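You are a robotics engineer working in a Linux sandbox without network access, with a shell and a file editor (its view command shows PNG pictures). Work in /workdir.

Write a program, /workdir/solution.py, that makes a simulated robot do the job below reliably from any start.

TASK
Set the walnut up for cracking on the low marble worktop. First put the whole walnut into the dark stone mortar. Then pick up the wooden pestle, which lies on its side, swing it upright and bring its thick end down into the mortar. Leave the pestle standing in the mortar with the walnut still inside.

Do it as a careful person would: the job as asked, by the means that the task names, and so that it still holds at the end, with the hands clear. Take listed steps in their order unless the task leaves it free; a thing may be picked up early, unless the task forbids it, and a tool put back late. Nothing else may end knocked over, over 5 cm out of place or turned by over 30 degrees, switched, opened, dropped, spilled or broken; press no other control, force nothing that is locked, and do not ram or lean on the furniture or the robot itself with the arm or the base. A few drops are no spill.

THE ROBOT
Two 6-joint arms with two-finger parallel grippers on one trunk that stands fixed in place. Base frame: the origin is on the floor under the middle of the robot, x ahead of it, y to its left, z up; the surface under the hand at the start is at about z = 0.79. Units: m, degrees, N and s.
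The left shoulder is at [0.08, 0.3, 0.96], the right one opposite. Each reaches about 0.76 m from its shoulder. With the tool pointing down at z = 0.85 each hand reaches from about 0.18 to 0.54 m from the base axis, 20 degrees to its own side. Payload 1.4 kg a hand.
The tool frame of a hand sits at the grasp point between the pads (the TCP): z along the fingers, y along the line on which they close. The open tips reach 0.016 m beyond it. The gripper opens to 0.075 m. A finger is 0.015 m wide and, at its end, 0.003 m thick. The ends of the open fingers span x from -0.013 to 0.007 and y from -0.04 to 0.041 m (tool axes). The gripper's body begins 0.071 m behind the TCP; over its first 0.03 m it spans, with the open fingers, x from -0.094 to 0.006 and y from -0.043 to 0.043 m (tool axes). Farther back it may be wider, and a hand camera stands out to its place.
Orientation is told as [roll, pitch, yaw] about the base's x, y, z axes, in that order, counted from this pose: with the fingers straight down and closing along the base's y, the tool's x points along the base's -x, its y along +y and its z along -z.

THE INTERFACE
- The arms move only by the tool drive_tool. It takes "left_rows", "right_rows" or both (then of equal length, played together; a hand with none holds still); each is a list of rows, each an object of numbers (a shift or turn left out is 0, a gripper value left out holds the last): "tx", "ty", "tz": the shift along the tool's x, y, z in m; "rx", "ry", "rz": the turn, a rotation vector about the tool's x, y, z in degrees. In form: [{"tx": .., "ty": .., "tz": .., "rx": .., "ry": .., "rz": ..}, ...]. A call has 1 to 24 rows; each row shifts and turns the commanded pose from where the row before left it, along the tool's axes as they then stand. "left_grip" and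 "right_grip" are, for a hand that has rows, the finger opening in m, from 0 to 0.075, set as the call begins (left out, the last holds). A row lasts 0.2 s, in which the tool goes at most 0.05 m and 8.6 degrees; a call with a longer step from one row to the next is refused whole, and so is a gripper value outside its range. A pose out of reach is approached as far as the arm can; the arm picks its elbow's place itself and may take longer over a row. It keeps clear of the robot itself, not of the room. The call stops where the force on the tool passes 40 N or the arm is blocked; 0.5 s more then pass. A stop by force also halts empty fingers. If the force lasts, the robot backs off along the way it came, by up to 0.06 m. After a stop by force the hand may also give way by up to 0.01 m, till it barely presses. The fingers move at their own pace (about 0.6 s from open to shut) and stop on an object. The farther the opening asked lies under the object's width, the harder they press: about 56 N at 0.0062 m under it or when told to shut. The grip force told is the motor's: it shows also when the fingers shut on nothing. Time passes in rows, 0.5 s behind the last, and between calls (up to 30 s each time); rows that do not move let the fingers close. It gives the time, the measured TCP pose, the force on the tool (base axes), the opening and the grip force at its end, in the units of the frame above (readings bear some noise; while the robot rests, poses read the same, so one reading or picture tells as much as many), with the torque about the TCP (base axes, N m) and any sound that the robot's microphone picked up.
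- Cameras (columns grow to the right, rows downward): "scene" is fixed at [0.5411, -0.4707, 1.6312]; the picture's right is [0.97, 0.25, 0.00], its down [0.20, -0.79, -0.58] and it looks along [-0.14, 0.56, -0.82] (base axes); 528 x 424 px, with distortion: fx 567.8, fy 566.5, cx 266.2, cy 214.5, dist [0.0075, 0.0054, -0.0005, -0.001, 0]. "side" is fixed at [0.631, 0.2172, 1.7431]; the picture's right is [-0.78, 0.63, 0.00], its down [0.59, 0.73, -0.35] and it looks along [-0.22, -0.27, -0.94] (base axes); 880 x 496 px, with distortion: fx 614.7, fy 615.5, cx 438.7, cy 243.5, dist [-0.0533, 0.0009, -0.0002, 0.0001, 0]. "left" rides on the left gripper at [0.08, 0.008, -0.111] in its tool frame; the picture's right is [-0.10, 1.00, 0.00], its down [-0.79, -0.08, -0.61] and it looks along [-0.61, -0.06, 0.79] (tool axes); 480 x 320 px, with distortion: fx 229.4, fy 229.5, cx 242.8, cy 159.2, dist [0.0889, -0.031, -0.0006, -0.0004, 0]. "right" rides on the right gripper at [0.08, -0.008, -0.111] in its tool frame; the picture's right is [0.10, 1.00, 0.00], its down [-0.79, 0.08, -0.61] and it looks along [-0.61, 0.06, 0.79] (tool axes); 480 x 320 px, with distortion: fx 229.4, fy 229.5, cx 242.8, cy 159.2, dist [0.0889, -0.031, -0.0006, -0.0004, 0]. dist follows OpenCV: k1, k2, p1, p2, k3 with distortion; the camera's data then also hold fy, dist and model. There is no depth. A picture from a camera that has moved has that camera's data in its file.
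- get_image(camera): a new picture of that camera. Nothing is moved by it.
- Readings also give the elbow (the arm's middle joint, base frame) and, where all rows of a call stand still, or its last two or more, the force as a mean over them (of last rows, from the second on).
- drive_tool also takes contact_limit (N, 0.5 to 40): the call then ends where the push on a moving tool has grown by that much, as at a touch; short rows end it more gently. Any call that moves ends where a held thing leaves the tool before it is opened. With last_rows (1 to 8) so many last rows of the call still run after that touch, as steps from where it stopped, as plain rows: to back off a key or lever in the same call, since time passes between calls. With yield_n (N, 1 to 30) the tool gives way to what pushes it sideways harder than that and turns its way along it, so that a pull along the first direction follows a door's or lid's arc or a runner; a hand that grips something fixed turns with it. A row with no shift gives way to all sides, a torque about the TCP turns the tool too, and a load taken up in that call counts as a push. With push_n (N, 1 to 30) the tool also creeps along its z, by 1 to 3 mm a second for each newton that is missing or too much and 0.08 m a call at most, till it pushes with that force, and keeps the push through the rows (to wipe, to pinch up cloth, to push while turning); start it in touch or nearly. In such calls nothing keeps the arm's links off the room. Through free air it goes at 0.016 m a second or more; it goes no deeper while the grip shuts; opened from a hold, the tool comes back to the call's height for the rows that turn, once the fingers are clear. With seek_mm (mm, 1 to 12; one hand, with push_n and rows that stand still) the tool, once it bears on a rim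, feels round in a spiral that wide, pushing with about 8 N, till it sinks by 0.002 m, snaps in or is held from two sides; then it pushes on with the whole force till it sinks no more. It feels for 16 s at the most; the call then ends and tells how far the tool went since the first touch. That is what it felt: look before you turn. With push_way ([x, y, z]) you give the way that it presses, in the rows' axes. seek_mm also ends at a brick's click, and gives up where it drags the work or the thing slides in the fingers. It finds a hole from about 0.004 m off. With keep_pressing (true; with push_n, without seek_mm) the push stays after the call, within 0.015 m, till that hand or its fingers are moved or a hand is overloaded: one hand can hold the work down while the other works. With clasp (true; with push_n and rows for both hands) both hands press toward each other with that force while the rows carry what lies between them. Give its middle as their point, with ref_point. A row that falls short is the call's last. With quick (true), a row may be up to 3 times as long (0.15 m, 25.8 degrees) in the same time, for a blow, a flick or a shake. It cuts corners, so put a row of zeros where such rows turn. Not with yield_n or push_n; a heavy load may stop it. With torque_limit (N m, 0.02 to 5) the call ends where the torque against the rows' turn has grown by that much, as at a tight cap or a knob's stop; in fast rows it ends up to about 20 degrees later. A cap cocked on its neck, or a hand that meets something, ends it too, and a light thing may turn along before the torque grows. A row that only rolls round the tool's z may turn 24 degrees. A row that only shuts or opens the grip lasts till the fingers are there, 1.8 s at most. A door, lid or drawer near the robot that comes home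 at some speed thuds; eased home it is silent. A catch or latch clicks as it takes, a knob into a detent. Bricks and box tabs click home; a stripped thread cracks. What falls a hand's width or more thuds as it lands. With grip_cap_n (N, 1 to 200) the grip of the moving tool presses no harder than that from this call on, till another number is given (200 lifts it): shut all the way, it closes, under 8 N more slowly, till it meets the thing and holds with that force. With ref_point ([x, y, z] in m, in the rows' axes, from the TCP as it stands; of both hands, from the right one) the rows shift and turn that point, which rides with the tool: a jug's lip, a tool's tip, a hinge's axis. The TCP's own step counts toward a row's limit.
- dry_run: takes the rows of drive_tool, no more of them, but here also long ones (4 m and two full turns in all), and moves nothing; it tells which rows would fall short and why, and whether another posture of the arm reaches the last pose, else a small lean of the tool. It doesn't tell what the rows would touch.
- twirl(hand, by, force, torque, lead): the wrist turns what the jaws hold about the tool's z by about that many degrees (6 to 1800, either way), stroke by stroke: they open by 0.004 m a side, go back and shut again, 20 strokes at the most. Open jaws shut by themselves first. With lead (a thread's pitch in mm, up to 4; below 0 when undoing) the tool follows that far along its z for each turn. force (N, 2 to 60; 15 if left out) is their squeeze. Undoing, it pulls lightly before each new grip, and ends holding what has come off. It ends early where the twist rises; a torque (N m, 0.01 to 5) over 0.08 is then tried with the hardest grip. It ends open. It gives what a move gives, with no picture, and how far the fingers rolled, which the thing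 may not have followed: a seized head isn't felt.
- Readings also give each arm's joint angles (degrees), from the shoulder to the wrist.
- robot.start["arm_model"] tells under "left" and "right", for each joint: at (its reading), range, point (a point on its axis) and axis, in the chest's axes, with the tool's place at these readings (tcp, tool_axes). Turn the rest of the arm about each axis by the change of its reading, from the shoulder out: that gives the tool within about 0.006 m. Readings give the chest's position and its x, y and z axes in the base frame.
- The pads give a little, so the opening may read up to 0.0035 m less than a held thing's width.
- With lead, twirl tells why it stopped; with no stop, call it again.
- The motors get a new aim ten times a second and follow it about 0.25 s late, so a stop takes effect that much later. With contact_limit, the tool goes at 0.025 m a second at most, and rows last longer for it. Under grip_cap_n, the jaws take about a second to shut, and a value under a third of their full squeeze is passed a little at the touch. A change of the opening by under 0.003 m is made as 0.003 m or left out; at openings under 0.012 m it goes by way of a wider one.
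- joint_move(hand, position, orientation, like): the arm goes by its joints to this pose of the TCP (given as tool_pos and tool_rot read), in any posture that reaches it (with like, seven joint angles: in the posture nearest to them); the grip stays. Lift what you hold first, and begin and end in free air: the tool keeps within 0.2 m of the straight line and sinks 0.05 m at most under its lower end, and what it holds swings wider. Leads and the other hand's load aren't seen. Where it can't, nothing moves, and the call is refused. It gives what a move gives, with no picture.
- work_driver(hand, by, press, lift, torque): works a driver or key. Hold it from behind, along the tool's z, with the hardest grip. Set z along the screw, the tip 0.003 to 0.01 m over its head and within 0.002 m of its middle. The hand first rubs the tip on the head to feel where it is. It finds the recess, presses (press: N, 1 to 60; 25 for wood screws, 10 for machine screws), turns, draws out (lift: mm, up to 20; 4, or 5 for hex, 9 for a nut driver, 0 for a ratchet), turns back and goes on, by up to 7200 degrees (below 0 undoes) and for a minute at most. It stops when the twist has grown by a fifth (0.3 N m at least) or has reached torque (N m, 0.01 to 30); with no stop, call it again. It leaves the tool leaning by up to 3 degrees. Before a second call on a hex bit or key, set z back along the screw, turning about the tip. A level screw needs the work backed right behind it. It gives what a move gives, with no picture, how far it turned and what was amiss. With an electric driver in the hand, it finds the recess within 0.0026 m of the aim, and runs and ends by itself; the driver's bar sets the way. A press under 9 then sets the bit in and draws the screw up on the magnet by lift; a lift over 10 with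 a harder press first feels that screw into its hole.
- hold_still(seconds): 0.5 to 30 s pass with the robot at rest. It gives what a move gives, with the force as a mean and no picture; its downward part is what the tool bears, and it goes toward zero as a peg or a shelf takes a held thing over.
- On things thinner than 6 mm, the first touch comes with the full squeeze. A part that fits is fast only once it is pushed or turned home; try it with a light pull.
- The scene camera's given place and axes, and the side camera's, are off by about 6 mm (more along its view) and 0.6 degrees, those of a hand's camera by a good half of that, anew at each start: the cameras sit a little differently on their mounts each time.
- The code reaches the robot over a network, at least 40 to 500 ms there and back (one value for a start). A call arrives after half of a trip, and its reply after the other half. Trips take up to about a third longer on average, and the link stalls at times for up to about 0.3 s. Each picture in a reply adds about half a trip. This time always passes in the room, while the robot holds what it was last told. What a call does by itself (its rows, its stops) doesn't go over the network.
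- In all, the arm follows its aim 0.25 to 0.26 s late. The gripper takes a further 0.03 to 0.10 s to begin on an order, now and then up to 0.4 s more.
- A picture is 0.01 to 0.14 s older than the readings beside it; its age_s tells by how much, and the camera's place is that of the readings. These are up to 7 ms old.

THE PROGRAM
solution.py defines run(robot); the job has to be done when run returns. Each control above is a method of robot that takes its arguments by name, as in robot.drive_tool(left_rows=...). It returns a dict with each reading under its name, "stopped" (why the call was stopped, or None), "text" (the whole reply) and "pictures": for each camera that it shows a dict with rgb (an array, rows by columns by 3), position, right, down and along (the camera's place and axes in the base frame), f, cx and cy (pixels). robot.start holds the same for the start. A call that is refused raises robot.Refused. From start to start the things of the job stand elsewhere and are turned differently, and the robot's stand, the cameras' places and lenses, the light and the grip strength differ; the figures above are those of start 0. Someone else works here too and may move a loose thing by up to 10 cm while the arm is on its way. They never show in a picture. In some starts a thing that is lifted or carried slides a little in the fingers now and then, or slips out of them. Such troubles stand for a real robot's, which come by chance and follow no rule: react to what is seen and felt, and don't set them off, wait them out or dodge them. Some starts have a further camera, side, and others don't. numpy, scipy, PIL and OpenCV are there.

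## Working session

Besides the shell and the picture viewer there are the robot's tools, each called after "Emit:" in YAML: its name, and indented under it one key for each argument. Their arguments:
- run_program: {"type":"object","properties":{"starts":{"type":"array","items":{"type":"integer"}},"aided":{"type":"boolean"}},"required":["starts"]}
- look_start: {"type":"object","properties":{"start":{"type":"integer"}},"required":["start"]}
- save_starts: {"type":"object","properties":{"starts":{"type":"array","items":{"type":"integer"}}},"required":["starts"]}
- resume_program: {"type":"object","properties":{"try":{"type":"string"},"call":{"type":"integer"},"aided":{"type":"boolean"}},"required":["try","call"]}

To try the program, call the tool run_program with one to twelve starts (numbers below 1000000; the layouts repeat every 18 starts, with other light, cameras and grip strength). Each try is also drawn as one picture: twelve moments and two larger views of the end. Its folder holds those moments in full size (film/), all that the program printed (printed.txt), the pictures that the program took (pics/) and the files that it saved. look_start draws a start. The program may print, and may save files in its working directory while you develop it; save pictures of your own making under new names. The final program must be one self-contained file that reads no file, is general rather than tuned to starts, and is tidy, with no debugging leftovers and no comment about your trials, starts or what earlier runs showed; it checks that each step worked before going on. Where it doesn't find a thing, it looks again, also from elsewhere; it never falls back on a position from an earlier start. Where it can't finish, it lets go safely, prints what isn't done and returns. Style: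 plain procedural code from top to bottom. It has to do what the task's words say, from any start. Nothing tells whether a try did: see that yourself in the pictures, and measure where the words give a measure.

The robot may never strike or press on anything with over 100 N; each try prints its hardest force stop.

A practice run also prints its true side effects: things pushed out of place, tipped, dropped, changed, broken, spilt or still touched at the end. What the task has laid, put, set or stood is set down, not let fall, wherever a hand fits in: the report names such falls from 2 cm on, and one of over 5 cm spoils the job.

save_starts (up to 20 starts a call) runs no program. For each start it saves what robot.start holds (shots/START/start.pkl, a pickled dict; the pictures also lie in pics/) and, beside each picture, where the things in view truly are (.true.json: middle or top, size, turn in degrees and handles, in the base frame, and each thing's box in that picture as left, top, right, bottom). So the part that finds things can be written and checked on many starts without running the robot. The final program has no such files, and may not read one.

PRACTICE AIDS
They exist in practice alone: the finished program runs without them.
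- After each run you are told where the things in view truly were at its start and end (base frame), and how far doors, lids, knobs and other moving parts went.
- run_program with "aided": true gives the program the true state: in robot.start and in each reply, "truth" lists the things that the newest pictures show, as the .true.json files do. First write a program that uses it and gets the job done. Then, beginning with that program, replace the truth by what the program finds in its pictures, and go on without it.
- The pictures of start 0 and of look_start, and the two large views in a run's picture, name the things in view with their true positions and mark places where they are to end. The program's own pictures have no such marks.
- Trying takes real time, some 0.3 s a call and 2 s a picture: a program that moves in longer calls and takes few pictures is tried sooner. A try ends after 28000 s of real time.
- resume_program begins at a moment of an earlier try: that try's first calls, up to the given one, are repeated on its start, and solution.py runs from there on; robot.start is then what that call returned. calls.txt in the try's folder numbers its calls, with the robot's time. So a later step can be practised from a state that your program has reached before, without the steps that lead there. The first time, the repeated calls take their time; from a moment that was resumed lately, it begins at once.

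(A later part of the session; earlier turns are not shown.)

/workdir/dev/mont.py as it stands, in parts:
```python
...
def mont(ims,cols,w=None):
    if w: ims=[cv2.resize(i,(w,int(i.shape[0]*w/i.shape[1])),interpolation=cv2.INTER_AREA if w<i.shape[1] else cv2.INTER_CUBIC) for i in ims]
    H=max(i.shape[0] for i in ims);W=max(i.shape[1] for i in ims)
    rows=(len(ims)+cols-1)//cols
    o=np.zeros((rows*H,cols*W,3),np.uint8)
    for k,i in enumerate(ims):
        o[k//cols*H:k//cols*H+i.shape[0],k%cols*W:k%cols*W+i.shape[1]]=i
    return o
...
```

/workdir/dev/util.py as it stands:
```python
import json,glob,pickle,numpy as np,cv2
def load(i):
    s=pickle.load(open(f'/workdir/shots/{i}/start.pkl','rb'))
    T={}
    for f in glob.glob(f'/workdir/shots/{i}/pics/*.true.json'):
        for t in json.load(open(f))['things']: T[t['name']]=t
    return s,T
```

View /workdir/dev/a.png

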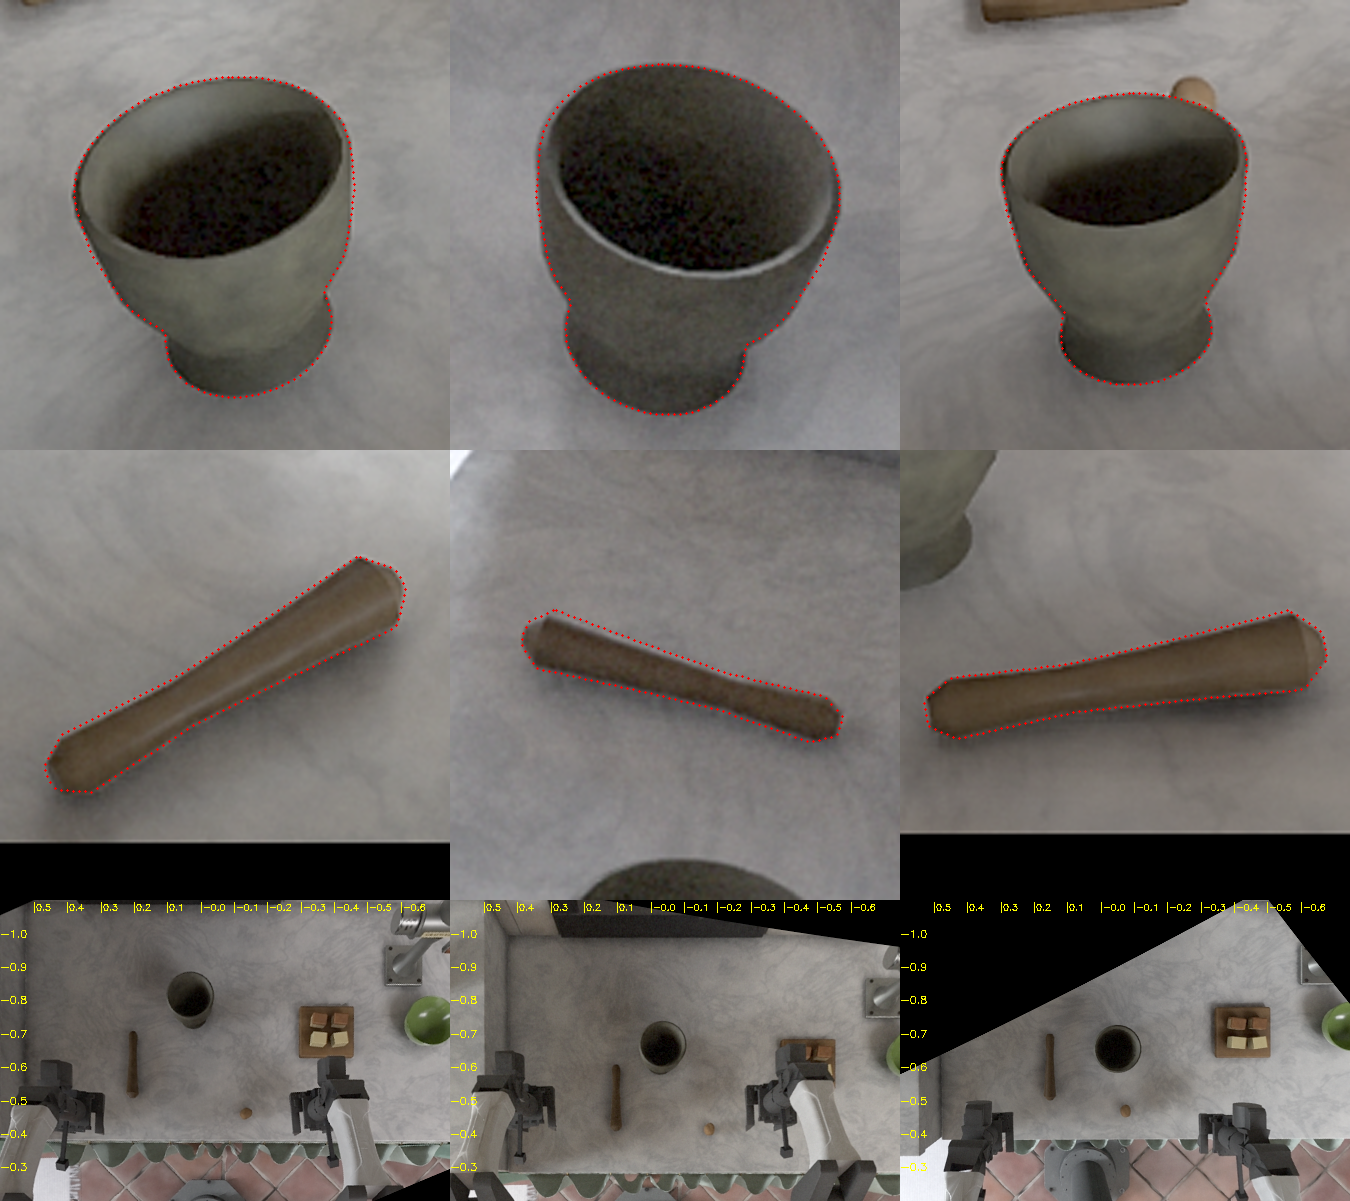

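```bash
cd /workdir && mkdir -p src && cat > src/a_head.py <<'E'
"""Put the walnut into the mortar, then stand the pestle in it, thick end down.

Things are found by their colour and outline, first in the fixed cameras and then
closely in the camera of the working hand.  Hand poses are chosen by searching for
reach and clearance.  Lengths are in m, angles in degrees, forces in N.
"""
import itertools
from types import SimpleNamespace

import cv2
import numpy as np
from scipy.ndimage import map_coordinates
from scipy.spatial import cKDTree
from scipy.spatial.transform import Rotation

HANDS = ("left", "right")
UP = np.array([0.0, 0.0, 1.0])
TOOL_DOWN = np.diag([-1.0, 1.0, -1.0])
TOP = 0.79                      # height of the worktop
OPEN = 0.075                    # widest finger opening

# Round things as (place along the axis, radius), the pestle from its thick end.
MORTAR = np.array([(0, .0414), (.008, .041), (.022, .035), (.035, .042), (.066, .058), (.11, .063), (.116, .0615)])
MORTAR_HOLLOW = np.array([(.116, .055), (.07, .050), (.045, .037), (.033, .022), (.033, 0)])
PESTLE = np.array([(0, .008), (.013, .0188), (.05, .0148), (.128, .0105), (.183, .0135), (.195, .006)])
WALNUT = np.array([(.0175 * (1 - np.cos(a)), .0153 * np.sin(a)) for a in np.linspace(0.15, np.pi - 0.15, 11)])
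PROFILES = {"mortar": MORTAR, "pestle": PESTLE, "walnut": WALNUT}
MIDDLE = {"mortar": 0.058, "pestle": 0.0975, "walnut": 0.0175}      # along the axis
REST_HEIGHT = {"mortar": 0.058, "pestle": 0.0165, "walnut": 0.0155}  # of the middle
RIM = TOP + MORTAR[-1, 0]
FLOOR = TOP + MORTAR_HOLLOW[-1, 0]


class Trouble(Exception):
    """A step did not work."""


# ---------------------------------------------------------------- geometry

def unit(v):
    v = np.asarray(v, float)
    return v / np.maximum(np.linalg.norm(v, axis=-1, keepdims=True), 1e-12)


def turn(axis, degrees):
    return Rotation.from_rotvec(unit(axis) * np.radians(degrees)).as_matrix()


def angle_between(a, b):
    return float(np.degrees(np.arccos(np.clip(unit(a) @ unit(b), -1, 1))))


def heading(degrees):
    a = np.radians(degrees)
    return np.stack([np.cos(a), np.sin(a), np.zeros_like(a)], -1)


def aim(azimuth, pitch, roll=0.0):
    """Tool axes with the fingers raised by pitch from straight down towards azimuth."""
    angles = np.stack(np.broadcast_arrays(azimuth, np.negative(pitch), roll), -1)
    return Rotation.from_euler("ZYZ", angles, degrees=True).as_matrix() @ TOOL_DOWN


def combinations(*values):
    return np.array(list(itertools.product(*values)), float).T


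def thing_at(name, middle, axis):
    return SimpleNamespace(name=name, middle=np.array(middle, float), axis=unit(axis), quality=0.0)


def resting(name, x, y, yaw=0.0):
    axis = {"mortar": UP, "walnut": heading(yaw), "pestle": heading(yaw) - 0.03 * UP}[name]
    return thing_at(name, [x, y, TOP + REST_HEIGHT[name]], axis)


def along_axis(thing, place):
    """The point of a thing's axis at this place of its profile."""
    return thing.middle + np.multiply.outer(np.asarray(place) - MIDDLE[thing.name], thing.axis)


def surface_rings(thing, count=48):
    profile = PROFILES[thing.name]
    place = np.unique(np.r_[profile[:, 0], np.arange(profile[0, 0], profile[-1, 0], 0.006)])
    radius = np.interp(place, *profile.T)
    u = unit(np.cross(thing.axis, np.eye(3)[np.abs(thing.axis).argmin()]))
    a = np.linspace(0, 2 * np.pi, count, endpoint=False)[:, None]
    circle = np.cos(a) * u + np.sin(a) * np.cross(thing.axis, u)
    return along_axis(thing, place)[:, None] + radius[:, None, None] * circle


# ---------------------------------------------------------------- the arms

def arm_geometry(start, hand):
    """Link lengths and joint ranges, from the robot's own description of the arm."""
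    model = start["arm_model"][hand]
    point, tcp = np.array(model["point"]), np.array(model["tcp"])
    axes = np.array(model["tool_axes"]).T
    roll_axis, swing_axis = np.array(model["axis"][6]), np.array(model["axis"][5])
    wrist = point[5] + swing_axis * ((point[6] - point[5]) @ swing_axis)
    wrist_in_tool = axes.T @ (point[6] + roll_axis * ((wrist - point[6]) @ roll_axis) - tcp)
    upper, fore = point[3] - point[1], point[4] - point[3]
    crook = model["at"][3] - angle_between(upper, fore)
    ranges = np.array(model["range"])[[1, 3, 4, 5, 6]] - np.array([0, 0, 0, 90, 0])[:, None]
    return SimpleNamespace(
        base=np.array(start["chest position"]) + [point[0, 0], point[0, 1], point[1, 2]],
        offset=np.linalg.norm((point[1] - point[0])[:2]), upper=np.linalg.norm(upper), fore=np.linalg.norm(fore),
        link=np.linalg.norm(wrist - point[4]), wrist=wrist_in_tool, crook=crook, ranges=ranges)


def inverse(arm, pos, axes):
    """Joint angles for tool poses, and how many degrees they stay inside the arm's limits."""
    wrist = pos + axes @ arm.wrist - arm.base
    azimuth = np.degrees(np.arctan2(wrist[..., 1], wrist[..., 0]))
    out, side = heading(azimuth), heading(azimuth + 90)
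    x, y, z = axes[..., 0], axes[..., 1], axes[..., 2]
    pitch = np.arctan2((z * out).sum(-1), -z[..., 2])
    swing = np.degrees(np.arcsin(np.clip((z * side).sum(-1), -1, 1)))
    back = -np.cos(pitch)[..., None] * out - np.sin(pitch)[..., None] * UP
    roll = np.degrees(np.arctan2(-(back * y).sum(-1), (back * x).sum(-1)))
    far = np.hypot(wrist[..., 0], wrist[..., 1]) - arm.offset - arm.link * np.sin(pitch)
    high = wrist[..., 2] + arm.link * np.cos(pitch)
    span = np.hypot(far, high)
    bend = np.arccos(np.clip((span ** 2 - arm.upper ** 2 - arm.fore ** 2) / (2 * arm.upper * arm.fore), -1, 1))
    shoulder = np.degrees(np.arctan2(far, high) - np.arctan2(arm.fore * np.sin(bend), arm.upper + arm.fore * np.cos(bend)))
    elbow = np.degrees(bend) + arm.crook
    joints = np.stack([azimuth, shoulder, elbow, 180 - np.degrees(pitch) - shoulder - elbow, swing, roll], -1)
    spare = np.minimum(joints[..., 1:] - arm.ranges[:, 0], arm.ranges[:, 1] - joints[..., 1:]).min(-1)
    return joints, np.minimum(spare, 1000 * (arm.upper + arm.fore - span))   # 1 mm of stretch counts as a degree


def forward(arm, joints):
    """Tool poses for joint angles, and balls (middle, radius) that cover the arm's links."""
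    azimuth, shoulder, elbow, flex, swing, roll = np.moveaxis(joints, -1, 0)
    out = heading(azimuth)

    def leaning(degrees):
        a = np.radians(degrees)[..., None]
        return np.sin(a) * out + np.cos(a) * UP

    a = arm.base + arm.offset * out
    b = a + arm.upper * leaning(shoulder)
    c = b + arm.fore * leaning(shoulder + elbow - arm.crook)
    total = shoulder + elbow + flex
    wrist = c + arm.link * leaning(total)
    angles = np.stack([azimuth, total - 180, swing, -roll], -1).reshape(-1, 4)
    axes = (Rotation.from_euler("ZYX", angles[:, :3], degrees=True)
            * Rotation.from_euler("Z", angles[:, 3:], degrees=True)).as_matrix() @ TOOL_DOWN
    axes = axes.reshape(joints.shape[:-1] + (3, 3))
    middles = [a + (b - a) * k / 5 for k in range(5)] + [b + (c - b) * k / 5 for k in range(6)]
    middles += [wrist, wrist + 0.05 * leaning(total - 90) - 0.02 * leaning(total)]
    return wrist - axes @ arm.wrist, axes, np.stack(middles, -2), np.full(len(middles), 0.045)


def finger_section(z, gap, side):
    """The four corners of a finger's cross-section at this place of the tool's z."""
    back = np.interp(z, [-.057, -.045, -.025, -.005, .016], [-.094, -.072, -.050, -.032, -.012])
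    front = np.interp(z, [-.057, .016], [.007, .003])
    thick = np.interp(z, [-.057, .016], [.030, .003])
    return [(x, side * (gap / 2 + y), z) for x in (back, front) for y in (0, thick)]


def hand_balls(hand, gap):
    """Points of the fingers and balls that cover the gripper and its camera, in tool axes."""
    points = []
    for z, side in itertools.product(np.r_[np.linspace(0.016, -0.057, 11), -0.071], (-1, 1)):
        _, back, _, front = np.array(finger_section(z, gap, side))
        points += [(*p, 0.0) for p in (back, (back + front) / 2, front)]
    points += [(x, y, -0.08, 0.012) for x in (-0.084, -0.044, -0.004) for y in (-0.036, 0, 0.036)]
    points += [(-0.044, 0, z, 0.032) for z in (-0.105, -0.135)]
    side = 0.008 if hand == "left" else -0.008
    points += [(x, side, -0.114, 0.008) for x in np.arange(-0.01, 0.07, 0.015)] + [(0.086, side, -0.118, 0.019)]
    points = np.array(points)
    return points[:, :3], points[:, 3]


def mortar_field():
    """Signed distance to the mortar's wall on a millimetre grid of height and radius."""
    solid = np.zeros((400, 300), np.uint8)
    outline = np.vstack([[(0, 0)], MORTAR, MORTAR_HOLLOW])
    cv2.fillPoly(solid, [np.round(outline[:, ::-1] * 1000).astype(np.int32)], 1)
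    outside = cv2.distanceTransform(1 - solid, cv2.DIST_L2, cv2.DIST_MASK_PRECISE)
    inside = cv2.distanceTransform(solid, cv2.DIST_L2, cv2.DIST_MASK_PRECISE)
    return (outside - inside) / 1000


MORTAR_FIELD = mortar_field()


def mortar_distance(mortar, points):
    radius = np.linalg.norm(points[..., :2] - mortar.middle[:2], axis=-1)
    row = np.clip(np.rint((points[..., 2] - TOP) * 1000), 0, 399).astype(int)
    return MORTAR_FIELD[row, np.clip(np.rint(radius * 1000), 0, 299).astype(int)]


def pestle_distance(pestle, points):
    place = np.clip((points - pestle.middle) @ pestle.axis + MIDDLE["pestle"], 0.01, 0.185)
    return np.linalg.norm(points - along_axis(pestle, place), axis=-1) - np.interp(place, *PESTLE.T)


def tool_pose(job, hand):
    rotation = Rotation.from_euler("xyz", job.reading[hand + "_tool_rot"], degrees=True)
    return np.array(job.reading[hand + "_tool_pos"], float), rotation.as_matrix() @ TOOL_DOWN


def finger_gap(job, hand):
    return job.reading[hand + "_finger_gap"]


def robot_balls(job, hand):
    """Balls that cover one arm and its hand as they stand now."""
    pos, axes = tool_pose(job, hand)
    _, _, links, link_radii = forward(job.arms[hand], inverse(job.arms[hand], pos, axes)[0])
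    points, radii = hand_balls(hand, finger_gap(job, hand))
    return np.vstack([links, pos + points @ axes.T]), np.r_[link_radii, radii]
E
cat > src/b_vision.py <<'E'


# ---------------------------------------------------------------- seeing

CELL = 0.004
GRID_X, GRID_Y = np.meshgrid(np.arange(0.20, 1.0, CELL), np.arange(-0.66, 0.52, CELL), indexing="ij")


def project(view, points):
    """Pixels of points, and their distance along the camera's view."""
    q = (np.asarray(points, float) - view.position) @ view.axes.T
    depth = np.maximum(q[..., 2], 1e-3)
    x, y = np.clip(q[..., 0] / depth, -1.6, 1.6), np.clip(q[..., 1] / depth, -1.6, 1.6)
    k1, k2, p1, p2, k3 = view.dist
    r2 = x * x + y * y
    near = np.minimum(r2, 2.0)
    gain = 1 + near * (k1 + near * (k2 + near * k3))
    u = x * gain + 2 * p1 * x * y + p2 * (r2 + 2 * x * x)
    v = y * gain + p1 * (r2 + 2 * y * y) + 2 * p2 * x * y
    return np.stack([view.f * u + view.cx, view.fy * v + view.cy], -1), q[..., 2]


def sample(image, pixels, outside=0.0):
    return map_coordinates(image, [pixels[..., 1], pixels[..., 0]], order=1, cval=outside)


def from_above(view, image, height):
    """A picture redrawn on the grid of the level plane at this height over the worktop."""
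    pixels, depth = project(view, np.stack([GRID_X, GRID_Y, np.full_like(GRID_X, TOP + height)], -1))
    return (sample(image, pixels) * (depth > 0.02)).astype(np.float32)


def fill_hull(mask, pixels, value=1):
    cv2.fillConvexPoly(mask, cv2.convexHull(np.round(pixels.reshape(-1, 2)).astype(np.int32)), value)


def hide_robot(job, view):
    """Mark the pixels that the robot itself may cover."""
    hidden = np.zeros(view.rgb.shape[:2], np.uint8)
    for hand in HANDS:
        if hand == view.camera:
            pos, axes = tool_pose(job, hand)
            gap = finger_gap(job, hand)
            parts = [[finger_section(z, gap, side) for z in ends]
                     for side in (-1, 1) for ends in ((0.016, -0.025), (-0.025, -0.057))]
            parts.append([finger_section(z, gap, side) for side in (-1, 1) for z in (-0.054, -0.075)])
            for part in parts:
                fill_hull(hidden, project(view, pos + np.reshape(part, (-1, 3)) @ axes.T)[0])
            hidden = cv2.dilate(hidden, np.ones((7, 7), np.uint8))
        else:
            middles, radii = robot_balls(job, hand)
            pixels, depth = project(view, middles)
            for pixel, distance, radius in zip(pixels, depth, radii):
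                if distance > 0.08:
                    cv2.circle(hidden, (int(pixel[0]), int(pixel[1])), int(view.f * (radius + 0.012) / distance), 1, -1)
    view.free = (1 - hidden).astype(np.float32)


def make_view(job, camera, picture):
    """A picture with its camera's data and maps of what is brown, dark or bare marble."""
    view = SimpleNamespace(
        camera=camera, rgb=np.asarray(picture["rgb"], np.float32), position=np.array(picture["position"], float),
        axes=np.array([picture["right"], picture["down"], picture["along"]], float),
        f=picture["f"], fy=picture.get("fy", picture["f"]), cx=picture["cx"], cy=picture["cy"],
        dist=np.r_[picture.get("dist", []), np.zeros(5)][:5], pivot=None)
    if camera in HANDS:
        view.pivot, axes = tool_pose(job, camera)
        view.position += axes @ job.camera_shift[camera]
    hide_robot(job, view)

    # The marble is grey: its colour gives the white balance and the level of light.
    smooth = cv2.GaussianBlur(view.rgb, (0, 0), 1.0)
    pixels, depth = project(view, np.stack([GRID_X, GRID_Y, np.full_like(GRID_X, TOP)], -1))
    worktop = (GRID_X > 0.39) & (GRID_X < 0.95) & (GRID_Y < 0.42) & (depth > 0.02) & (sample(view.free, pixels) > 0.99)
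    columns, rows = np.round(pixels[worktop]).astype(int).T
    colours = smooth[rows, columns] if len(rows) > 50 else smooth.reshape(-1, 3)[::7]
    marble = np.median(colours[colours.sum(1) >= np.percentile(colours.sum(1), 40)], axis=0) + 1e-3
    red, green, blue = np.moveaxis(smooth / marble, -1, 0)
    view.balanced = cv2.GaussianBlur(view.rgb, (0, 0), 0.7) / marble
    view.light = (red + green + blue) / 3
    view.warmth = (red - blue) / (3 * view.light + 0.12)
    view.brown = np.clip((view.warmth - 0.07) / 0.07, 0, 1) * np.clip((red - green) / (0.06 * view.light + 0.01), 0, 1)
    view.dark = np.clip((0.58 - view.light) / 0.16, 0, 1) * (1 - view.brown)
    view.marble = np.clip((0.11 - np.abs(view.warmth)) / 0.05, 0, 1) * np.clip((view.light - 0.3) / 0.15, 0, 1)
    return view


def look(job, camera):
    return make_view(job, camera, job.robot.get_image(camera=camera)["pictures"][camera])


def silhouette(view, thing):
    mask = np.zeros(view.free.shape, np.uint8)
    pixels, depth = project(view, surface_rings(thing, 24))
    for k in range(len(pixels) - 1):
        if depth[k:k + 2].min() > 0.01:
            fill_hull(mask, pixels[k:k + 2])
    return mask


def outline_points(view, thing):
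    """Points of a thing's surface that make its outline in the picture, with the outward normals there."""
    rings = surface_rings(thing, 72 if thing.name == "mortar" else 36)
    pixels, depth = project(view, rings)
    if depth.min() < 0.015:
        keep = depth.min(1) > 0.015
        rings, pixels = rings[keep], pixels[keep]
    if len(rings) < 2:
        return np.zeros((0, 3)), np.zeros((0, 2)), np.zeros((0, 2))
    flat = pixels.reshape(-1, 2)
    zoom = 480 / np.ptp(flat, axis=0).max()
    corner = flat.min(0) - 4 / zoom
    canvas = np.zeros((492, 492), np.uint8)
    for k in range(len(pixels) - 1):
        fill_hull(canvas, (pixels[k:k + 2] - corner) * zoom)
    contour = max(cv2.findContours(canvas, cv2.RETR_EXTERNAL, cv2.CHAIN_APPROX_NONE)[0], key=len)[:, 0] / zoom + corner
    tangent = unit(np.roll(contour, -8, 0) - np.roll(contour, 8, 0))
    step = max(1, len(contour) // 140)
    contour, normals = contour[::step], np.c_[-tangent[::step, 1], tangent[::step, 0]]
    return rings.reshape(-1, 3)[cKDTree(flat).query(contour)[1]], contour, normals


def find_edges(view, name, contour, normals, reach, free):
    """Along each normal, the offset of the best edge from the thing's colour to its background."""
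    offsets = np.linspace(-reach - 1, reach + 1, int(min(4 * reach + 5, 61)))
    spots = contour[:, None] + offsets[:, None] * normals[:, None]
    red, green, blue = np.moveaxis(view.balanced, -1, 0)
    feature = (green + blue) / 2 if name == "mortar" else blue - 0.6 * red
    width = max(1.0, offsets[1] - offsets[0])
    across = width * normals[:, None]
    rise = sample(feature, spots + across, np.nan) - sample(feature, spots - across, np.nan)
    inner = sample(view.brown, spots - 2.5 * across)
    rise = rise * (1 - inner if name == "mortar" else 0.25 + 0.75 * inner)
    usable = np.isfinite(rise) & (sample(free, spots + 2 * across) > 0.99) & (sample(free, spots - 2 * across) > 0.99)
    rise = np.where(usable, rise, 0.0)
    best = np.clip((rise * np.exp(-0.3 * (offsets / reach) ** 2)).argmax(1), 1, len(offsets) - 2)
    before, peak, after = (rise[np.arange(len(best)), best + k] for k in (-1, 0, 1))
    between = np.clip(0.5 * (before - after) / np.minimum(before - 2 * peak + after, -1e-6), -0.5, 0.5)
    visible = usable[:, len(offsets) // 2]
    return offsets[best] + between * (offsets[1] - offsets[0]), np.clip(peak / 0.06, 0, 1) * visible, visible


def fit_outline(view, guess, shift_spread, turn_spread, search, cover=()):
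    """Move a thing's model until its outline lies on the picture's edges.

    The spreads tell how far it may be shifted and turned, as 3 x 3 matrices whose columns are
    one standard deviation each.  It turns about the view's pivot, or else about its middle.
    """
    free = view.free.copy()
    for other in cover:
        free[cv2.dilate(silhouette(view, other), np.ones((5, 5), np.uint8)) > 0] = 0
    pivot = guess.middle if view.pivot is None else view.pivot
    spread = np.zeros((6, 6))
    spread[:3, :3], spread[3:, 3:] = shift_spread, np.radians(turn_spread)

    def placed(state):
        change = spread @ state
        rotation = Rotation.from_rotvec(change[3:])
        tilt = Rotation.from_rotvec(change[3:] * [1, 1, 0]) if view.pivot is not None else rotation
        return pivot + tilt.apply(guess.middle + change[:3] - pivot), rotation

    state, thing = np.zeros(6), guess
    per_metre = view.f / max(np.linalg.norm(guess.middle - view.position), 0.05)
    close = max(1.2, 0.0015 * per_metre)
    for share in (1, 1, 0.6, 0.4, 0.2, 0.1, 0, 0):
        middle, rotation = placed(state)
        thing = thing_at(guess.name, middle, rotation.apply(guess.axis))
        points, contour, normals = outline_points(view, thing)
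        if len(points) == 0:
            return thing
        reach = max(2 * close, share * search * per_metre)
        offset, strength, visible = find_edges(view, guess.name, contour, normals, reach, free)
        local = rotation.inv().apply(points - middle)
        slopes = []
        for nudge in np.eye(6) * 0.01:
            moved, turned = placed(state + nudge)
            slopes.append(((project(view, moved + turned.apply(local))[0] - project(view, points)[0]) * normals).sum(1) / 0.01)
        slopes, step = np.array(slopes).T, np.zeros(6)
        for scale in (reach, reach / 2, reach / 3, reach / 4):
            weight = strength / (1 + ((offset - slopes @ step) / scale) ** 2) ** 2 / (2 * max(close, reach / 4)) ** 2
            step = np.linalg.solve(slopes.T @ (slopes * weight[:, None]) + np.eye(6), slopes.T @ (weight * offset) - state)
        state = state + step
    agree = strength * (np.abs(offset) < close)
    thing.seen = visible.mean()
    thing.quality = agree.sum() / max(visible.sum(), 0.3 * len(visible))
    inside = (silhouette(view, thing) > 0) & (free > 0)
    colour = 1 - view.brown if guess.name == "mortar" else view.brown
    thing.filled = colour[inside].mean() if inside.any() else 0.0
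    rim = contour + normals * max(3.0, 0.005 * per_metre)
    thing.apart = (sample(view.marble, rim) * visible).sum() / max(visible.sum(), 1)
    thing.strain = np.linalg.norm(state)
    return thing


def fit_resting(view, guess, search, cover=()):
    """Fit a thing that stands on the worktop; a hand's camera may be tilted from where it is read."""
    tilt = 0.3 if view.pivot is None else 3.0
    yaw = {"mortar": 0.01, "pestle": 15.0, "walnut": 60.0}[guess.name]
    return fit_outline(view, guess, np.diag([0.03, 0.03, 0.004]), np.diag([tilt, tilt, yaw]), search, cover)


def share_under(evidence, free, kernel):
    """How much of a template's visible part shows the evidence, at every cell of the grid."""
    kernel = kernel.astype(np.float32) / kernel.sum()
    seen = cv2.filter2D(free, -1, kernel, borderType=cv2.BORDER_CONSTANT)
    return cv2.filter2D(evidence, -1, kernel, borderType=cv2.BORDER_CONSTANT) / np.maximum(seen, 0.5)


def candidates(view, name, allowed, cover):
    """The places on the worktop where the colours best match a thing's template."""
    free = view.free.copy()
    for other in cover:
        free[silhouette(view, other) > 0] = 0
    dx, dy = np.mgrid[-30:31, -30:31] * CELL
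    radius = np.hypot(dx, dy)
    colour = (view.dark if name == "mortar" else view.brown) * free
    if name == "mortar":
        layers = [(from_above(view, colour, h), from_above(view, free, h), r) for h, r in MORTAR[[0, 4, 6]]]
        scores = [sum(share_under(e, f, radius < r) - share_under(e, f, np.abs(radius - r - 0.014) < 0.008)
                      for e, f, r in layers) / 2]
        yaws = [0.0]
    else:
        evidence, seen = from_above(view, colour, 0.016), from_above(view, free, 0.016)
        if name == "walnut":
            templates, yaws = [(radius < 0.014, np.abs(radius - 0.032) < 0.007)], [0.0]
        else:
            templates, yaws = [], np.arange(0, 180, 7.5)
            for c, s, _ in heading(yaws):
                off = np.hypot(np.maximum(np.abs(c * dx + s * dy) - 0.083, 0), c * dy - s * dx)
                templates.append((off < 0.011, np.abs(off - 0.029) < 0.007))
        scores = [share_under(evidence, seen, core) - 1.5 * share_under(evidence, seen, halo) for core, halo in templates]
    scores = np.array(scores)
    best, found = np.where(allowed, scores.max(0), 0), []
    while len(found) < 4 and best.max() > 0.2:
        cell = np.unravel_index(best.argmax(), best.shape)
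        found.append((GRID_X[cell], GRID_Y[cell], yaws[scores[:, cell[0], cell[1]].argmax()]))
        best[np.hypot(GRID_X - GRID_X[cell], GRID_Y - GRID_Y[cell]) < 0.04] = 0
    return found


def find_in_view(view, name, near=None, within=0.2, cover=()):
    """Find a thing that rests on the worktop in one picture; None if it does not show."""
    allowed = (GRID_X > 0.27) & (GRID_X < 0.92) & (GRID_Y > -0.58) & (GRID_Y < 0.45)
    if near is not None:
        allowed &= np.hypot(GRID_X - near[0], GRID_Y - near[1]) < within
    fits = []
    for x, y, yaw in candidates(view, name, allowed, cover):
        for flip in {"mortar": (0,), "walnut": (0, 90), "pestle": (0, 180)}[name]:
            fit = fit_resting(view, resting(name, x, y, yaw + flip), 0.012 if name == "walnut" else 0.02, cover)
            DEBUG_FITS.append(fit)
            if fit.quality > 0.45 and fit.seen > 0.3 and fit.filled > 0.6 and fit.apart > 0.45:
                fits.append(fit)
    return max(fits, key=lambda fit: fit.quality * (1 + fit.apart + fit.seen), default=None)
DEBUG_FITS=[]
E
cat > dev/tfind.py <<'E'
import sys,time; sys.path.insert(0,'dev')
from util import *; from mont import mont
exec(open('src/a_head.py').read()+open('src/b_vision.py').read())
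def mkjob(s): return SimpleNamespace(reading=s,arms={h:arm_geometry(s,h) for h in HANDS},camera_shift={h:np.zeros(3) for h in HANDS})
NM={'mortar':'stone mortar','walnut':'walnut','pestle':'pestle'}
if __name__=='__main__':
  ids=eval(sys.argv[1]); E={n:[] for n in NM}; Q={n:[] for n in NM}; F={n:[] for n in NM}; t0=time.time()
  for i in ids:
    s,T=load(i); job=mkjob(s)
    if i==0:
        for h in HANDS:
            p,R=tool_pose(job,h); q,sp=inverse(job.arms[h],p,R); print(q.round(1),sp,s[h+'_joint angles'])
            q=np.array([20,30,60,-20,35,70.]); p,R,_,_=forward(job.arms[h],q); print(inverse(job.arms[h],p,R))
    for c in ['scene','side']:
        if c not in s['pictures']: continue
        v=make_view(job,c,s['pictures'][c]); cover=[]
        for n in ['mortar','pestle','walnut']:
            DEBUG_FITS.clear(); f=find_in_view(v,n,cover=cover); tr=np.array(T[NM[n]]['centre'])
            if n=='mortar' and f: cover=[f]
            for g in DEBUG_FITS:
                if g.quality>0 and np.linalg.norm(g.middle-tr)>0.05: F[n].append((round(g.quality,2),round(g.seen,2),round(float(g.filled),2),round(g.apart,2),i,c))
            if f is None or np.linalg.norm(f.middle-tr)>0.04 or (n=='pestle' and f.axis[0]<0.99):
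                print(i,c,n,'MISS' if f is None else ('BAD',(f.middle-tr).round(3),f.axis.round(2)),[(round(g.quality,2),round(g.seen,2),round(float(g.filled),2),round(g.apart,2)) for g in DEBUG_FITS if g.quality>0 and np.linalg.norm(g.middle-tr)<0.04])
            else: E[n].append(f.middle-tr); Q[n].append((f.quality,f.seen,f.filled,f.apart))
  for n in NM:
    e=np.array(E[n])*1e3; print(n,len(e),'mean',e.mean(0).round(1),'sd',e.std(0).round(1),'max',np.abs(e).max(0).round(1),'Qmin',np.min(Q[n],0).round(2),'Qmed',np.median(Q[n],0).round(2))
    print('   false',[tuple(map(lambda a:float(a) if not isinstance(a,(str,int)) else a,x)) for x in sorted(F[n],key=lambda x:-x[0]*x[2]*x[3])[:4]])
  print(time.time()-t0)
E
python3 dev/tfind.py "range(36)" 2>&1 | sed 's/np.float64//g'
```

```text
[ 0.3 26.6 93.2 60.1  0.3  0.3] 27.852980262934636 [-0.3, 26.6, 0.0, 93.1, 60.1, 90.3, -0.2]
(array([ 20.,  30.,  60., -20.,  35.,  70.]), (41.46170538688626))
[-0.2 26.7 93.3 59.7  0.4 -0.3] 28.304279575070126 [-0.2, 26.8, 0.0, 93.2, 59.7, 89.6, -0.3]
(array([ 20.,  30.,  60., -20.,  35.,  70.]), (41.44606979582343))
8 side walnut ('BAD', array([ 0.024,  0.367, -0.   ]), array([0.01, 1.  , 0.  ])) []
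11 scene pestle ('BAD', array([-0.   , -0.013, -0.   ]), array([-1.  ,  0.08, -0.03])) [((0.65), (0.8), 0.71, (0.89)), ((0.85), (0.75), 0.81, (0.91)), ((0.84), (0.75), 0.81, (0.91)), ((0.6), (0.78), 0.72, (0.99)), ((0.69), (0.75), 0.74, (0.83))]
15 scene pestle ('BAD', array([-0.003, -0.012, -0.   ]), array([-0.99,  0.1 , -0.03])) [((0.63), (0.9), 0.71, (1.0)), ((0.72), (0.83), 0.75, (0.99)), ((0.63), (0.92), 0.61, (0.95)), ((0.71), (0.83), 0.74, (0.98)), ((0.63), (0.9), 0.71, (1.0)), ((0.65), (0.82), 0.64, (0.93))]
19 scene pestle ('BAD', array([-0.005,  0.014, -0.   ]), array([-0.99,  0.14, -0.03])) [((0.73), (0.71), 0.72, (0.97)), ((0.79), (0.7), 0.84, (0.78)), ((0.57), (0.69), 0.62, (0.91)), ((0.79), (0.69), 0.83, (0.79))]
20 side mortar MISS [((0.94), (1.0), 0.54, (1.0))]
26 side pestle MISS [((0.99), (1.0), 0.9, (0.42)), ((0.55), (1.0), 0.82, (0.45)), ((0.99), (1.0), 0.91, (0.42)), ((0.99), (1.0), 0.9, (0.42))]
28 scene walnut ('BAD', array([ 0.165,  0.311, -0.001]), array([-0.9 ,  0.43, -0.  ])) [(np.float32(0.76), (0.23), 0.54, (1.0)), (np.float32(0.69), (0.21), 0.58, (1.0))]
mortar 71 mean [ 1.2 -0.1  1.5] sd [5.9 7.  1.5] max [13.6 21.   4.8] Qmin [0.56 0.63 0.6  0.77] Qmed [0.93 1.   0.79 1.  ]
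   false [(0.7400000095367432, 0.29, 1.0, 0.95, 16, 'side'), (0.64, 0.3, 1.0, 1.0, 15, 'side'), (0.59, 0.33, 1.0, 1.0, 30, 'scene'), (0.66, 0.34, 1.0, 0.84, 10, 'side')]
walnut 70 mean [ 0.6 -0.1 -0.1] sd [5.9 7.9 0.2] max [14.3 32.9  0.5] Qmin [0.75 0.36 0.67 0.88] Qmed [0.98 1.   0.9  1.  ]
   false [(0.88, 0.53, 0.85, 0.93, 5, 'side'), (0.89, 0.51, 0.77, 0.93, 19, 'scene'), (0.84, 0.51, 0.82, 0.9, 5, 'side'), (0.84, 0.4, 0.8, 0.91, 34, 'side')]
pestle 68 mean [ 2.   0.1 -0.6] sd [5.9 7.  0.3] max [15.3 19.9  1.6] Qmin [0.6  0.39 0.7  0.46] Qmed [0.98 1.   0.84 0.88]
   false [(0.7900000214576721, 0.26, 0.91, 0.95, 9, 'side'), (0.6600000262260437, 0.26, 0.92, 1.0, 9, 'side'), (0.67, 0.46, 0.94, 0.71, 16, 'side'), (0.5299999713897705, 0.24, 0.9, 0.93, 27, 'side')]
76.36178636550903
```

```bash
cd /workdir && cat > dev/maps.py <<'E'
import sys; sys.path.insert(0,'dev')
from tfind import *
ims=[]
for i,c,n in eval(sys.argv[1]):
    s,T=load(i); job=mkjob(s); v=make_view(job,c,s['pictures'][c])
    m=project(v,T[NM[n]]['centre'])[0].astype(int)
    def crop(a): return cv2.resize(cv2.copyMakeBorder(a,90,90,90,90,0)[m[1]:m[1]+180,m[0]:m[0]+180],(260,260))
    a=(255*(v.rgb[...,::-1]/255)**.55).astype(np.uint8); a[v.free<.5,0]=200
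    b=(np.stack([v.dark,v.marble*.5,v.brown],-1)*255).astype(np.uint8)
    w=cv2.applyColorMap(np.clip(v.warmth*800,0,255).astype(np.uint8),cv2.COLORMAP_JET)
    ims.append(np.vstack([crop(a),crop(b),crop(w)]))
cv2.imwrite('dev/a.png',np.hstack(ims))
E
python3 dev/maps.py "[(11,'scene','pestle'),(15,'scene','pestle'),(19,'scene','pestle'),(20,'side','mortar'),(26,'side','pestle'),(28,'scene','walnut'),(8,'side','walnut')]"
```

```text
(no output)
```

View /workdir/dev/a.png

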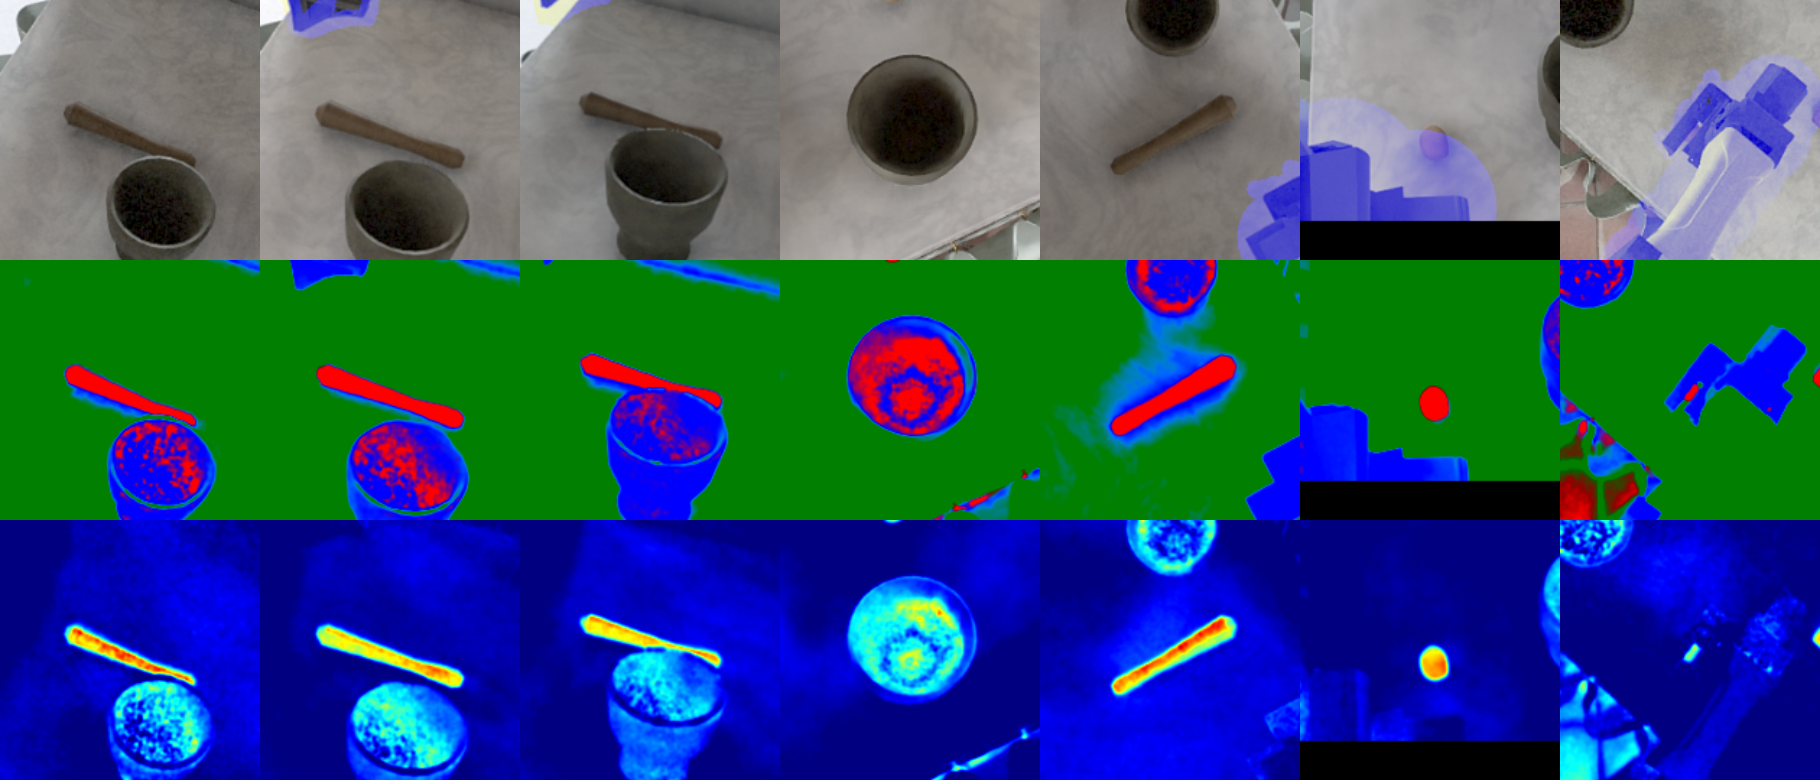

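```bash
cd /workdir && cat > dev/stats.py <<'E'
import sys; sys.path.insert(0,'dev')
from tfind import *
S={}
for i in range(0,36):
    s,T=load(i); job=mkjob(s)
    for c in ['scene','side']:
        v=make_view(job,c,s['pictures'][c])
        b=cv2.GaussianBlur(v.balanced,(0,0),.7); r,g,bl=np.moveaxis(b,-1,0); L=b.sum(-1)
        ms=[]
        for n in NM:
            t=T[NM[n]]; f=fit_resting(v,resting(n,*t['centre'][:2],t['yaw']),0.02)
            m=silhouette(v,f); ms.append(m)
            if f.quality<.8: continue
            m=(cv2.erode(m,np.ones((5,5),np.uint8))>0)&(v.free>0)
            if m.sum()>10: S.setdefault(n,[]).append([np.percentile(a[m],[5,50,95]) for a in ((r-g)/(L+.12),(r-bl)/(L+.12),L/3)])
        top=np.zeros_like(ms[0]); fill_hull(top,project(v,[(.4,-.2,.79),(.4,.35,.79),(.85,.35,.79),(.85,-.2,.79)])[0])
        m=(top>0)&(cv2.dilate(sum(ms),np.ones((9,9),np.uint8))==0)&(v.free>0)
        S.setdefault('marble',[]).append([np.percentile(a[m],[.5,50,99.5]) for a in ((r-g)/(L+.12),(r-bl)/(L+.12),L/3)])
np.set_printoptions(suppress=True,precision=3,linewidth=200)
for n,a in S.items():
    a=np.array(a); print(n,len(a))
    for k,nm in enumerate(['r-g','r-b','L']): print('   ',nm,'min',a[:,k].min(0),'med',np.median(a[:,k],0),'max',a[:,k].max(0))
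E
python3 dev/stats.py
```

```text
pestle 63
    r-g min [0.051 0.083 0.104] med [0.074 0.102 0.123] max [0.094 0.119 0.148]
    r-b min [0.098 0.171 0.208] med [0.15  0.209 0.239] max [0.195 0.239 0.286]
    L min [0.122 0.159 0.218] med [0.169 0.216 0.318] max [0.233 0.271 0.395]
marble 72
    r-g min [-0.015 -0.002  0.01 ] med [-0.006  0.007  0.021] max [-0.001  0.012  0.029]
    r-b min [-0.031 -0.005  0.022] med [-0.011  0.014  0.04 ] max [-0.004  0.025  0.055]
    L min [0.222 0.612 0.961] med [0.467 0.744 1.19 ] max [0.698 0.985 1.523]
mortar 59
    r-g min [-0.022  0.002  0.039] med [-0.005  0.023  0.074] max [0.008 0.045 0.115]
    r-b min [0.004 0.054 0.114] med [0.027 0.079 0.14 ] max [0.047 0.113 0.174]
    L min [0.005 0.027 0.282] med [0.009 0.114 0.418] max [0.049 0.272 0.551]
walnut 65
    r-g min [0.073 0.085 0.097] med [0.096 0.11  0.123] max [0.114 0.124 0.145]
    r-b min [0.15  0.178 0.197] med [0.196 0.22  0.242] max [0.224 0.249 0.28 ]
    L min [0.246 0.331 0.435] med [0.392 0.521 0.663] max [0.785 0.848 1.074]
```

```bash
cd /workdir && python3 - <<'E'
s=open('src/b_vision.py').read()
a=s.index("    view.warmth =");b=s.index("    return view\n")
s=s[:a]+'''    redness = (red - green) / (3 * view.light + 0.12)
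    warmth = (red - blue) / (3 * view.light + 0.12)
    view.warmth=redness*2
    view.brown = np.clip((redness - 0.042) / 0.03, 0, 1) * np.clip((warmth - 0.08) / 0.05, 0, 1)
    view.dark = np.clip((0.56 - view.light) / 0.2, 0, 1) * (1 - view.brown)
    view.marble = np.clip((0.11 - np.abs(warmth)) / 0.05, 0, 1) * np.clip((view.light - 0.22) / 0.12, 0, 1)
'''+s[b:]
s=s.replace("int(view.f * (radius + 0.012) / distance)","int(view.f * (0.8 * radius + 0.011) / distance)")
s=s.replace("for x, y, yaw in candidates(view, name, allowed, cover):\n","for x, y, yaw in candidates(view, name, allowed, cover):\n")
open('src/b_vision.py','w').write(s)
s=open('dev/tfind.py').read()
s=s.replace("if n=='mortar' and f: cover=[f]","if n!='walnut' and f: cover=cover+[f]")
open('dev/tfind.py','w').write(s)
E
python3 dev/tfind.py "range(1,36)" 2>&1 | sed 's/np.float..//g'
```

```text
8 side walnut ('BAD', array([ 0.143, -0.265, -0.   ]), array([ 0.99, -0.12, -0.  ])) []
11 scene pestle ('BAD', array([ 0.   , -0.013, -0.   ]), array([-1.  ,  0.08, -0.03])) [((0.64), (0.8), 0.67, (1.0)), ((0.84), (0.76), 0.77, (1.0)), ((0.83), (0.76), 0.77, (1.0)), ((0.59), (0.79), 0.68, (1.0)), ((0.71), (0.75), 0.7, (0.92))]
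15 scene pestle ('BAD', array([-0.003, -0.012, -0.   ]), array([-0.99,  0.1 , -0.03])) [((0.65), (0.89), 0.68, (1.0)), ((0.75), (0.83), 0.72, (1.0)), ((0.62), (0.91), 0.58, (0.96)), ((0.72), (0.83), 0.71, (0.99)), ((0.63), (0.9), 0.68, (1.0)), ((0.65), (0.83), 0.58, (0.94))]
19 scene pestle ('BAD', array([-0.006,  0.014, -0.   ]), array([-0.99,  0.14, -0.03])) [((0.73), (0.71), 0.69, (1.0)), ((0.79), (0.69), 0.81, (0.93)), ((0.55), (0.67), 0.54, (0.92)), ((0.81), (0.69), 0.81, (0.93))]
32 scene pestle ('BAD', array([-0.003, -0.006,  0.   ]), array([-0.99,  0.17, -0.03])) [((0.59), (0.4), 0.69, (1.0)), ((0.64), (0.41), 0.83, (0.82)), ((0.6), (0.56), 0.53, (0.97)), ((0.69), (0.42), 0.84, (0.8)), ((0.54), (0.41), 0.7, (0.99))]
mortar 70 mean [ 1.2 -0.1  1.3] sd [5.9 6.9 1.6] max [13.2 20.9  4.9] Qmin [0.56 0.68 0.72 0.8 ] Qmed [0.93 1.   0.92 1.  ]
   false [(0.7, 0.31, 1.0, 0.98, 16, 'side'), (0.6800000071525574, 0.27, 1.0, 1.0, 30, 'scene'), (0.5699999928474426, 0.29, 1.0, 0.97, 29, 'side'), (0.550000011920929, 0.25, 1.0, 0.94, 11, 'side')]
walnut 69 mean [ 0.5 -0.2 -0.1] sd [5.9 7.9 0.2] max [15.1 31.2  0.6] Qmin [0.75 0.39 0.67 0.96] Qmed [0.98 1.   0.86 1.  ]
   false [(0.72, 0.66, 0.88, 0.75, 34, 'side'), (0.69, 1.0, 0.74, 0.89, 10, 'side'), (0.68, 1.0, 0.79, 0.84, 24, 'side'), (0.66, 1.0, 0.76, 0.86, 10, 'side')]
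pestle 66 mean [ 1.9  0.4 -0.7] sd [6.  7.1 0.3] max [14.4 19.8  1.6] Qmin [0.62 0.78 0.64 0.58] Qmed [0.97 1.   0.8  1.  ]
   false [(0.92, 0.4, 0.91, 0.95, 9, 'side'), (0.74, 0.33, 0.76, 1.0, 9, 'side'), (0.64, 0.4, 0.89, 0.66, 2, 'side'), (0.7, 0.5, 0.93, 0.55, 35, 'scene')]
69.29662823677063
```

Emit:
save_starts:
  starts: [1000,1001,1002,1003,1004,1005,1006,1007,1008,1009,1010,1011,1012,1013,1014,1015,1016,1017,1018,1019]

```text
shots/1000: start.pkl, pics/000_scene.true.json, pics/000_right.true.json, pics/000_left.true.json, pics/000_side.true.json
shots/1001: start.pkl, pics/000_scene.true.json, pics/000_right.true.json, pics/000_left.true.json, pics/000_side.true.json
shots/1002: start.pkl, pics/000_scene.true.json, pics/000_right.true.json, pics/000_left.true.json, pics/000_side.true.json
shots/1003: start.pkl, pics/000_scene.true.json, pics/000_right.true.json, pics/000_left.true.json, pics/000_side.true.json
shots/1004: start.pkl, pics/000_scene.true.json, pics/000_right.true.json, pics/000_left.true.json, pics/000_side.true.json
shots/1005: start.pkl, pics/000_scene.true.json, pics/000_right.true.json, pics/000_left.true.json, pics/000_side.true.json
shots/1006: start.pkl, pics/000_scene.true.json, pics/000_right.true.json, pics/000_left.true.json, pics/000_side.true.json
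shots/1007: start.pkl, pics/000_scene.true.json, pics/000_right.true.json, pics/000_left.true.json, pics/000_side.true.json
shots/1008: start.pkl, pics/000_scene.true.json, pics/000_right.true.json, pics/000_left.true.json, pics/000_side.true.json
shots/1009: start.pkl, pics/000_scene.true.json, pics/000_right.true.json, pics/000_left.true.json, pics/000_side.true.json
shots/1010: start.pkl, pics/000_scene.true.json, pics/000_right.true.json, pics/000_left.true.json, pics/000_side.true.json
shots/1011: start.pkl, pics/000_scene.true.json, pics/000_right.true.json, pics/000_left.true.json, pics/000_side.true.json
shots/1012: start.pkl, pics/000_scene.true.json, pics/000_right.true.json, pics/000_left.true.json, pics/000_side.true.json
shots/1013: start.pkl, pics/000_scene.true.json, pics/000_right.true.json, pics/000_left.true.json, pics/000_side.true.json
shots/1014: start.pkl, pics/000_scene.true.json, pics/000_right.true.json, pics/000_left.true.json, pics/000_side.true.json
shots/1015: start.pkl, pics/000_scene.true.json, pics/000_right.true.json, pics/000_left.true.json, pics/000_side.true.json
shots/1016: start.pkl, pics/000_scene.true.json, pics/000_right.true.json, pics/000_left.true.json, pics/000_side.true.json
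shots/1017: start.pkl, pics/000_scene.true.json, pics/000_right.true.json, pics/000_left.true.json, pics/000_side.true.json
shots/1018: start.pkl, pics/000_scene.true.json, pics/000_right.true.json, pics/000_left.true.json, pics/000_side.true.json
shots/1019: start.pkl, pics/000_scene.true.json, pics/000_right.true.json, pics/000_left.true.json, pics/000_side.true.json
```

```bash
cd /workdir && cat >> dev/tfind.py <<'E'
def draw(v,things,centre=None,half=60,size=420):
    im=(255*(v.rgb[...,::-1]/255)**.55).astype(np.uint8); im[v.free<.5,0]//=2
    if centre is None: k=size/im.shape[1]; o=np.zeros(2); im=cv2.resize(im,None,fx=k,fy=k,interpolation=cv2.INTER_AREA)
    else:
        m=project(v,centre)[0].astype(int); o=m-half; k=size/2/half
        im=cv2.resize(cv2.copyMakeBorder(im,half,half,half,half,0)[m[1]:m[1]+2*half,m[0]:m[0]+2*half],(size,size),interpolation=cv2.INTER_CUBIC)
    for t,col in zip(things,[(0,0,255),(0,255,0),(255,0,0),(0,255,255),(255,0,255),(255,255,0)]*3):
        for q in outline_points(v,t)[1]: cv2.circle(im,tuple(((q-o+.5)*k-.5).round().astype(int).tolist()),1,col,-1)
    return im
E
cat > dev/t2.py <<'E'
import sys; sys.path.insert(0,'dev')
from tfind import *
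ims=[]
for i in [11,15,19,32]:
    s,T=load(i); job=mkjob(s); v=make_view(job,'scene',s['pictures']['scene'])
    m=find_in_view(v,'mortar'); DEBUG_FITS.clear(); f=find_in_view(v,'pestle',cover=[m])
    al=np.ones(GRID_X.shape,bool); print(np.round(candidates(v,'pestle',al,[m]),3).tolist(),T['pestle']['centre'])
    ims.append(draw(v,DEBUG_FITS[:2]+[m],T['pestle']['centre']))
cv2.imwrite('dev/a.png',mont(ims,4))
E
python3 dev/t2.py
```

```text
[[0.6, 0.092, 0.0], [0.56, 0.092, 0.0], [0.64, 0.092, 0.0], [0.52, 0.092, 0.0]] [0.6, 0.1, 0.807]
[[0.548, 0.192, 0.0], [0.508, 0.192, 0.0], [0.588, 0.192, 0.0], [0.468, 0.188, 0.0]] [0.55, 0.2, 0.807]
[[0.588, 0.172, 0.0], [0.548, 0.172, 0.0], [0.508, 0.172, 0.0], [0.628, 0.172, 0.0]] [0.6, 0.15, 0.807]
[[0.596, 0.152, 0.0], [0.556, 0.152, 0.0], [0.516, 0.152, 0.0], [0.584, 0.112, 142.5]] [0.6, 0.15, 0.807]
```

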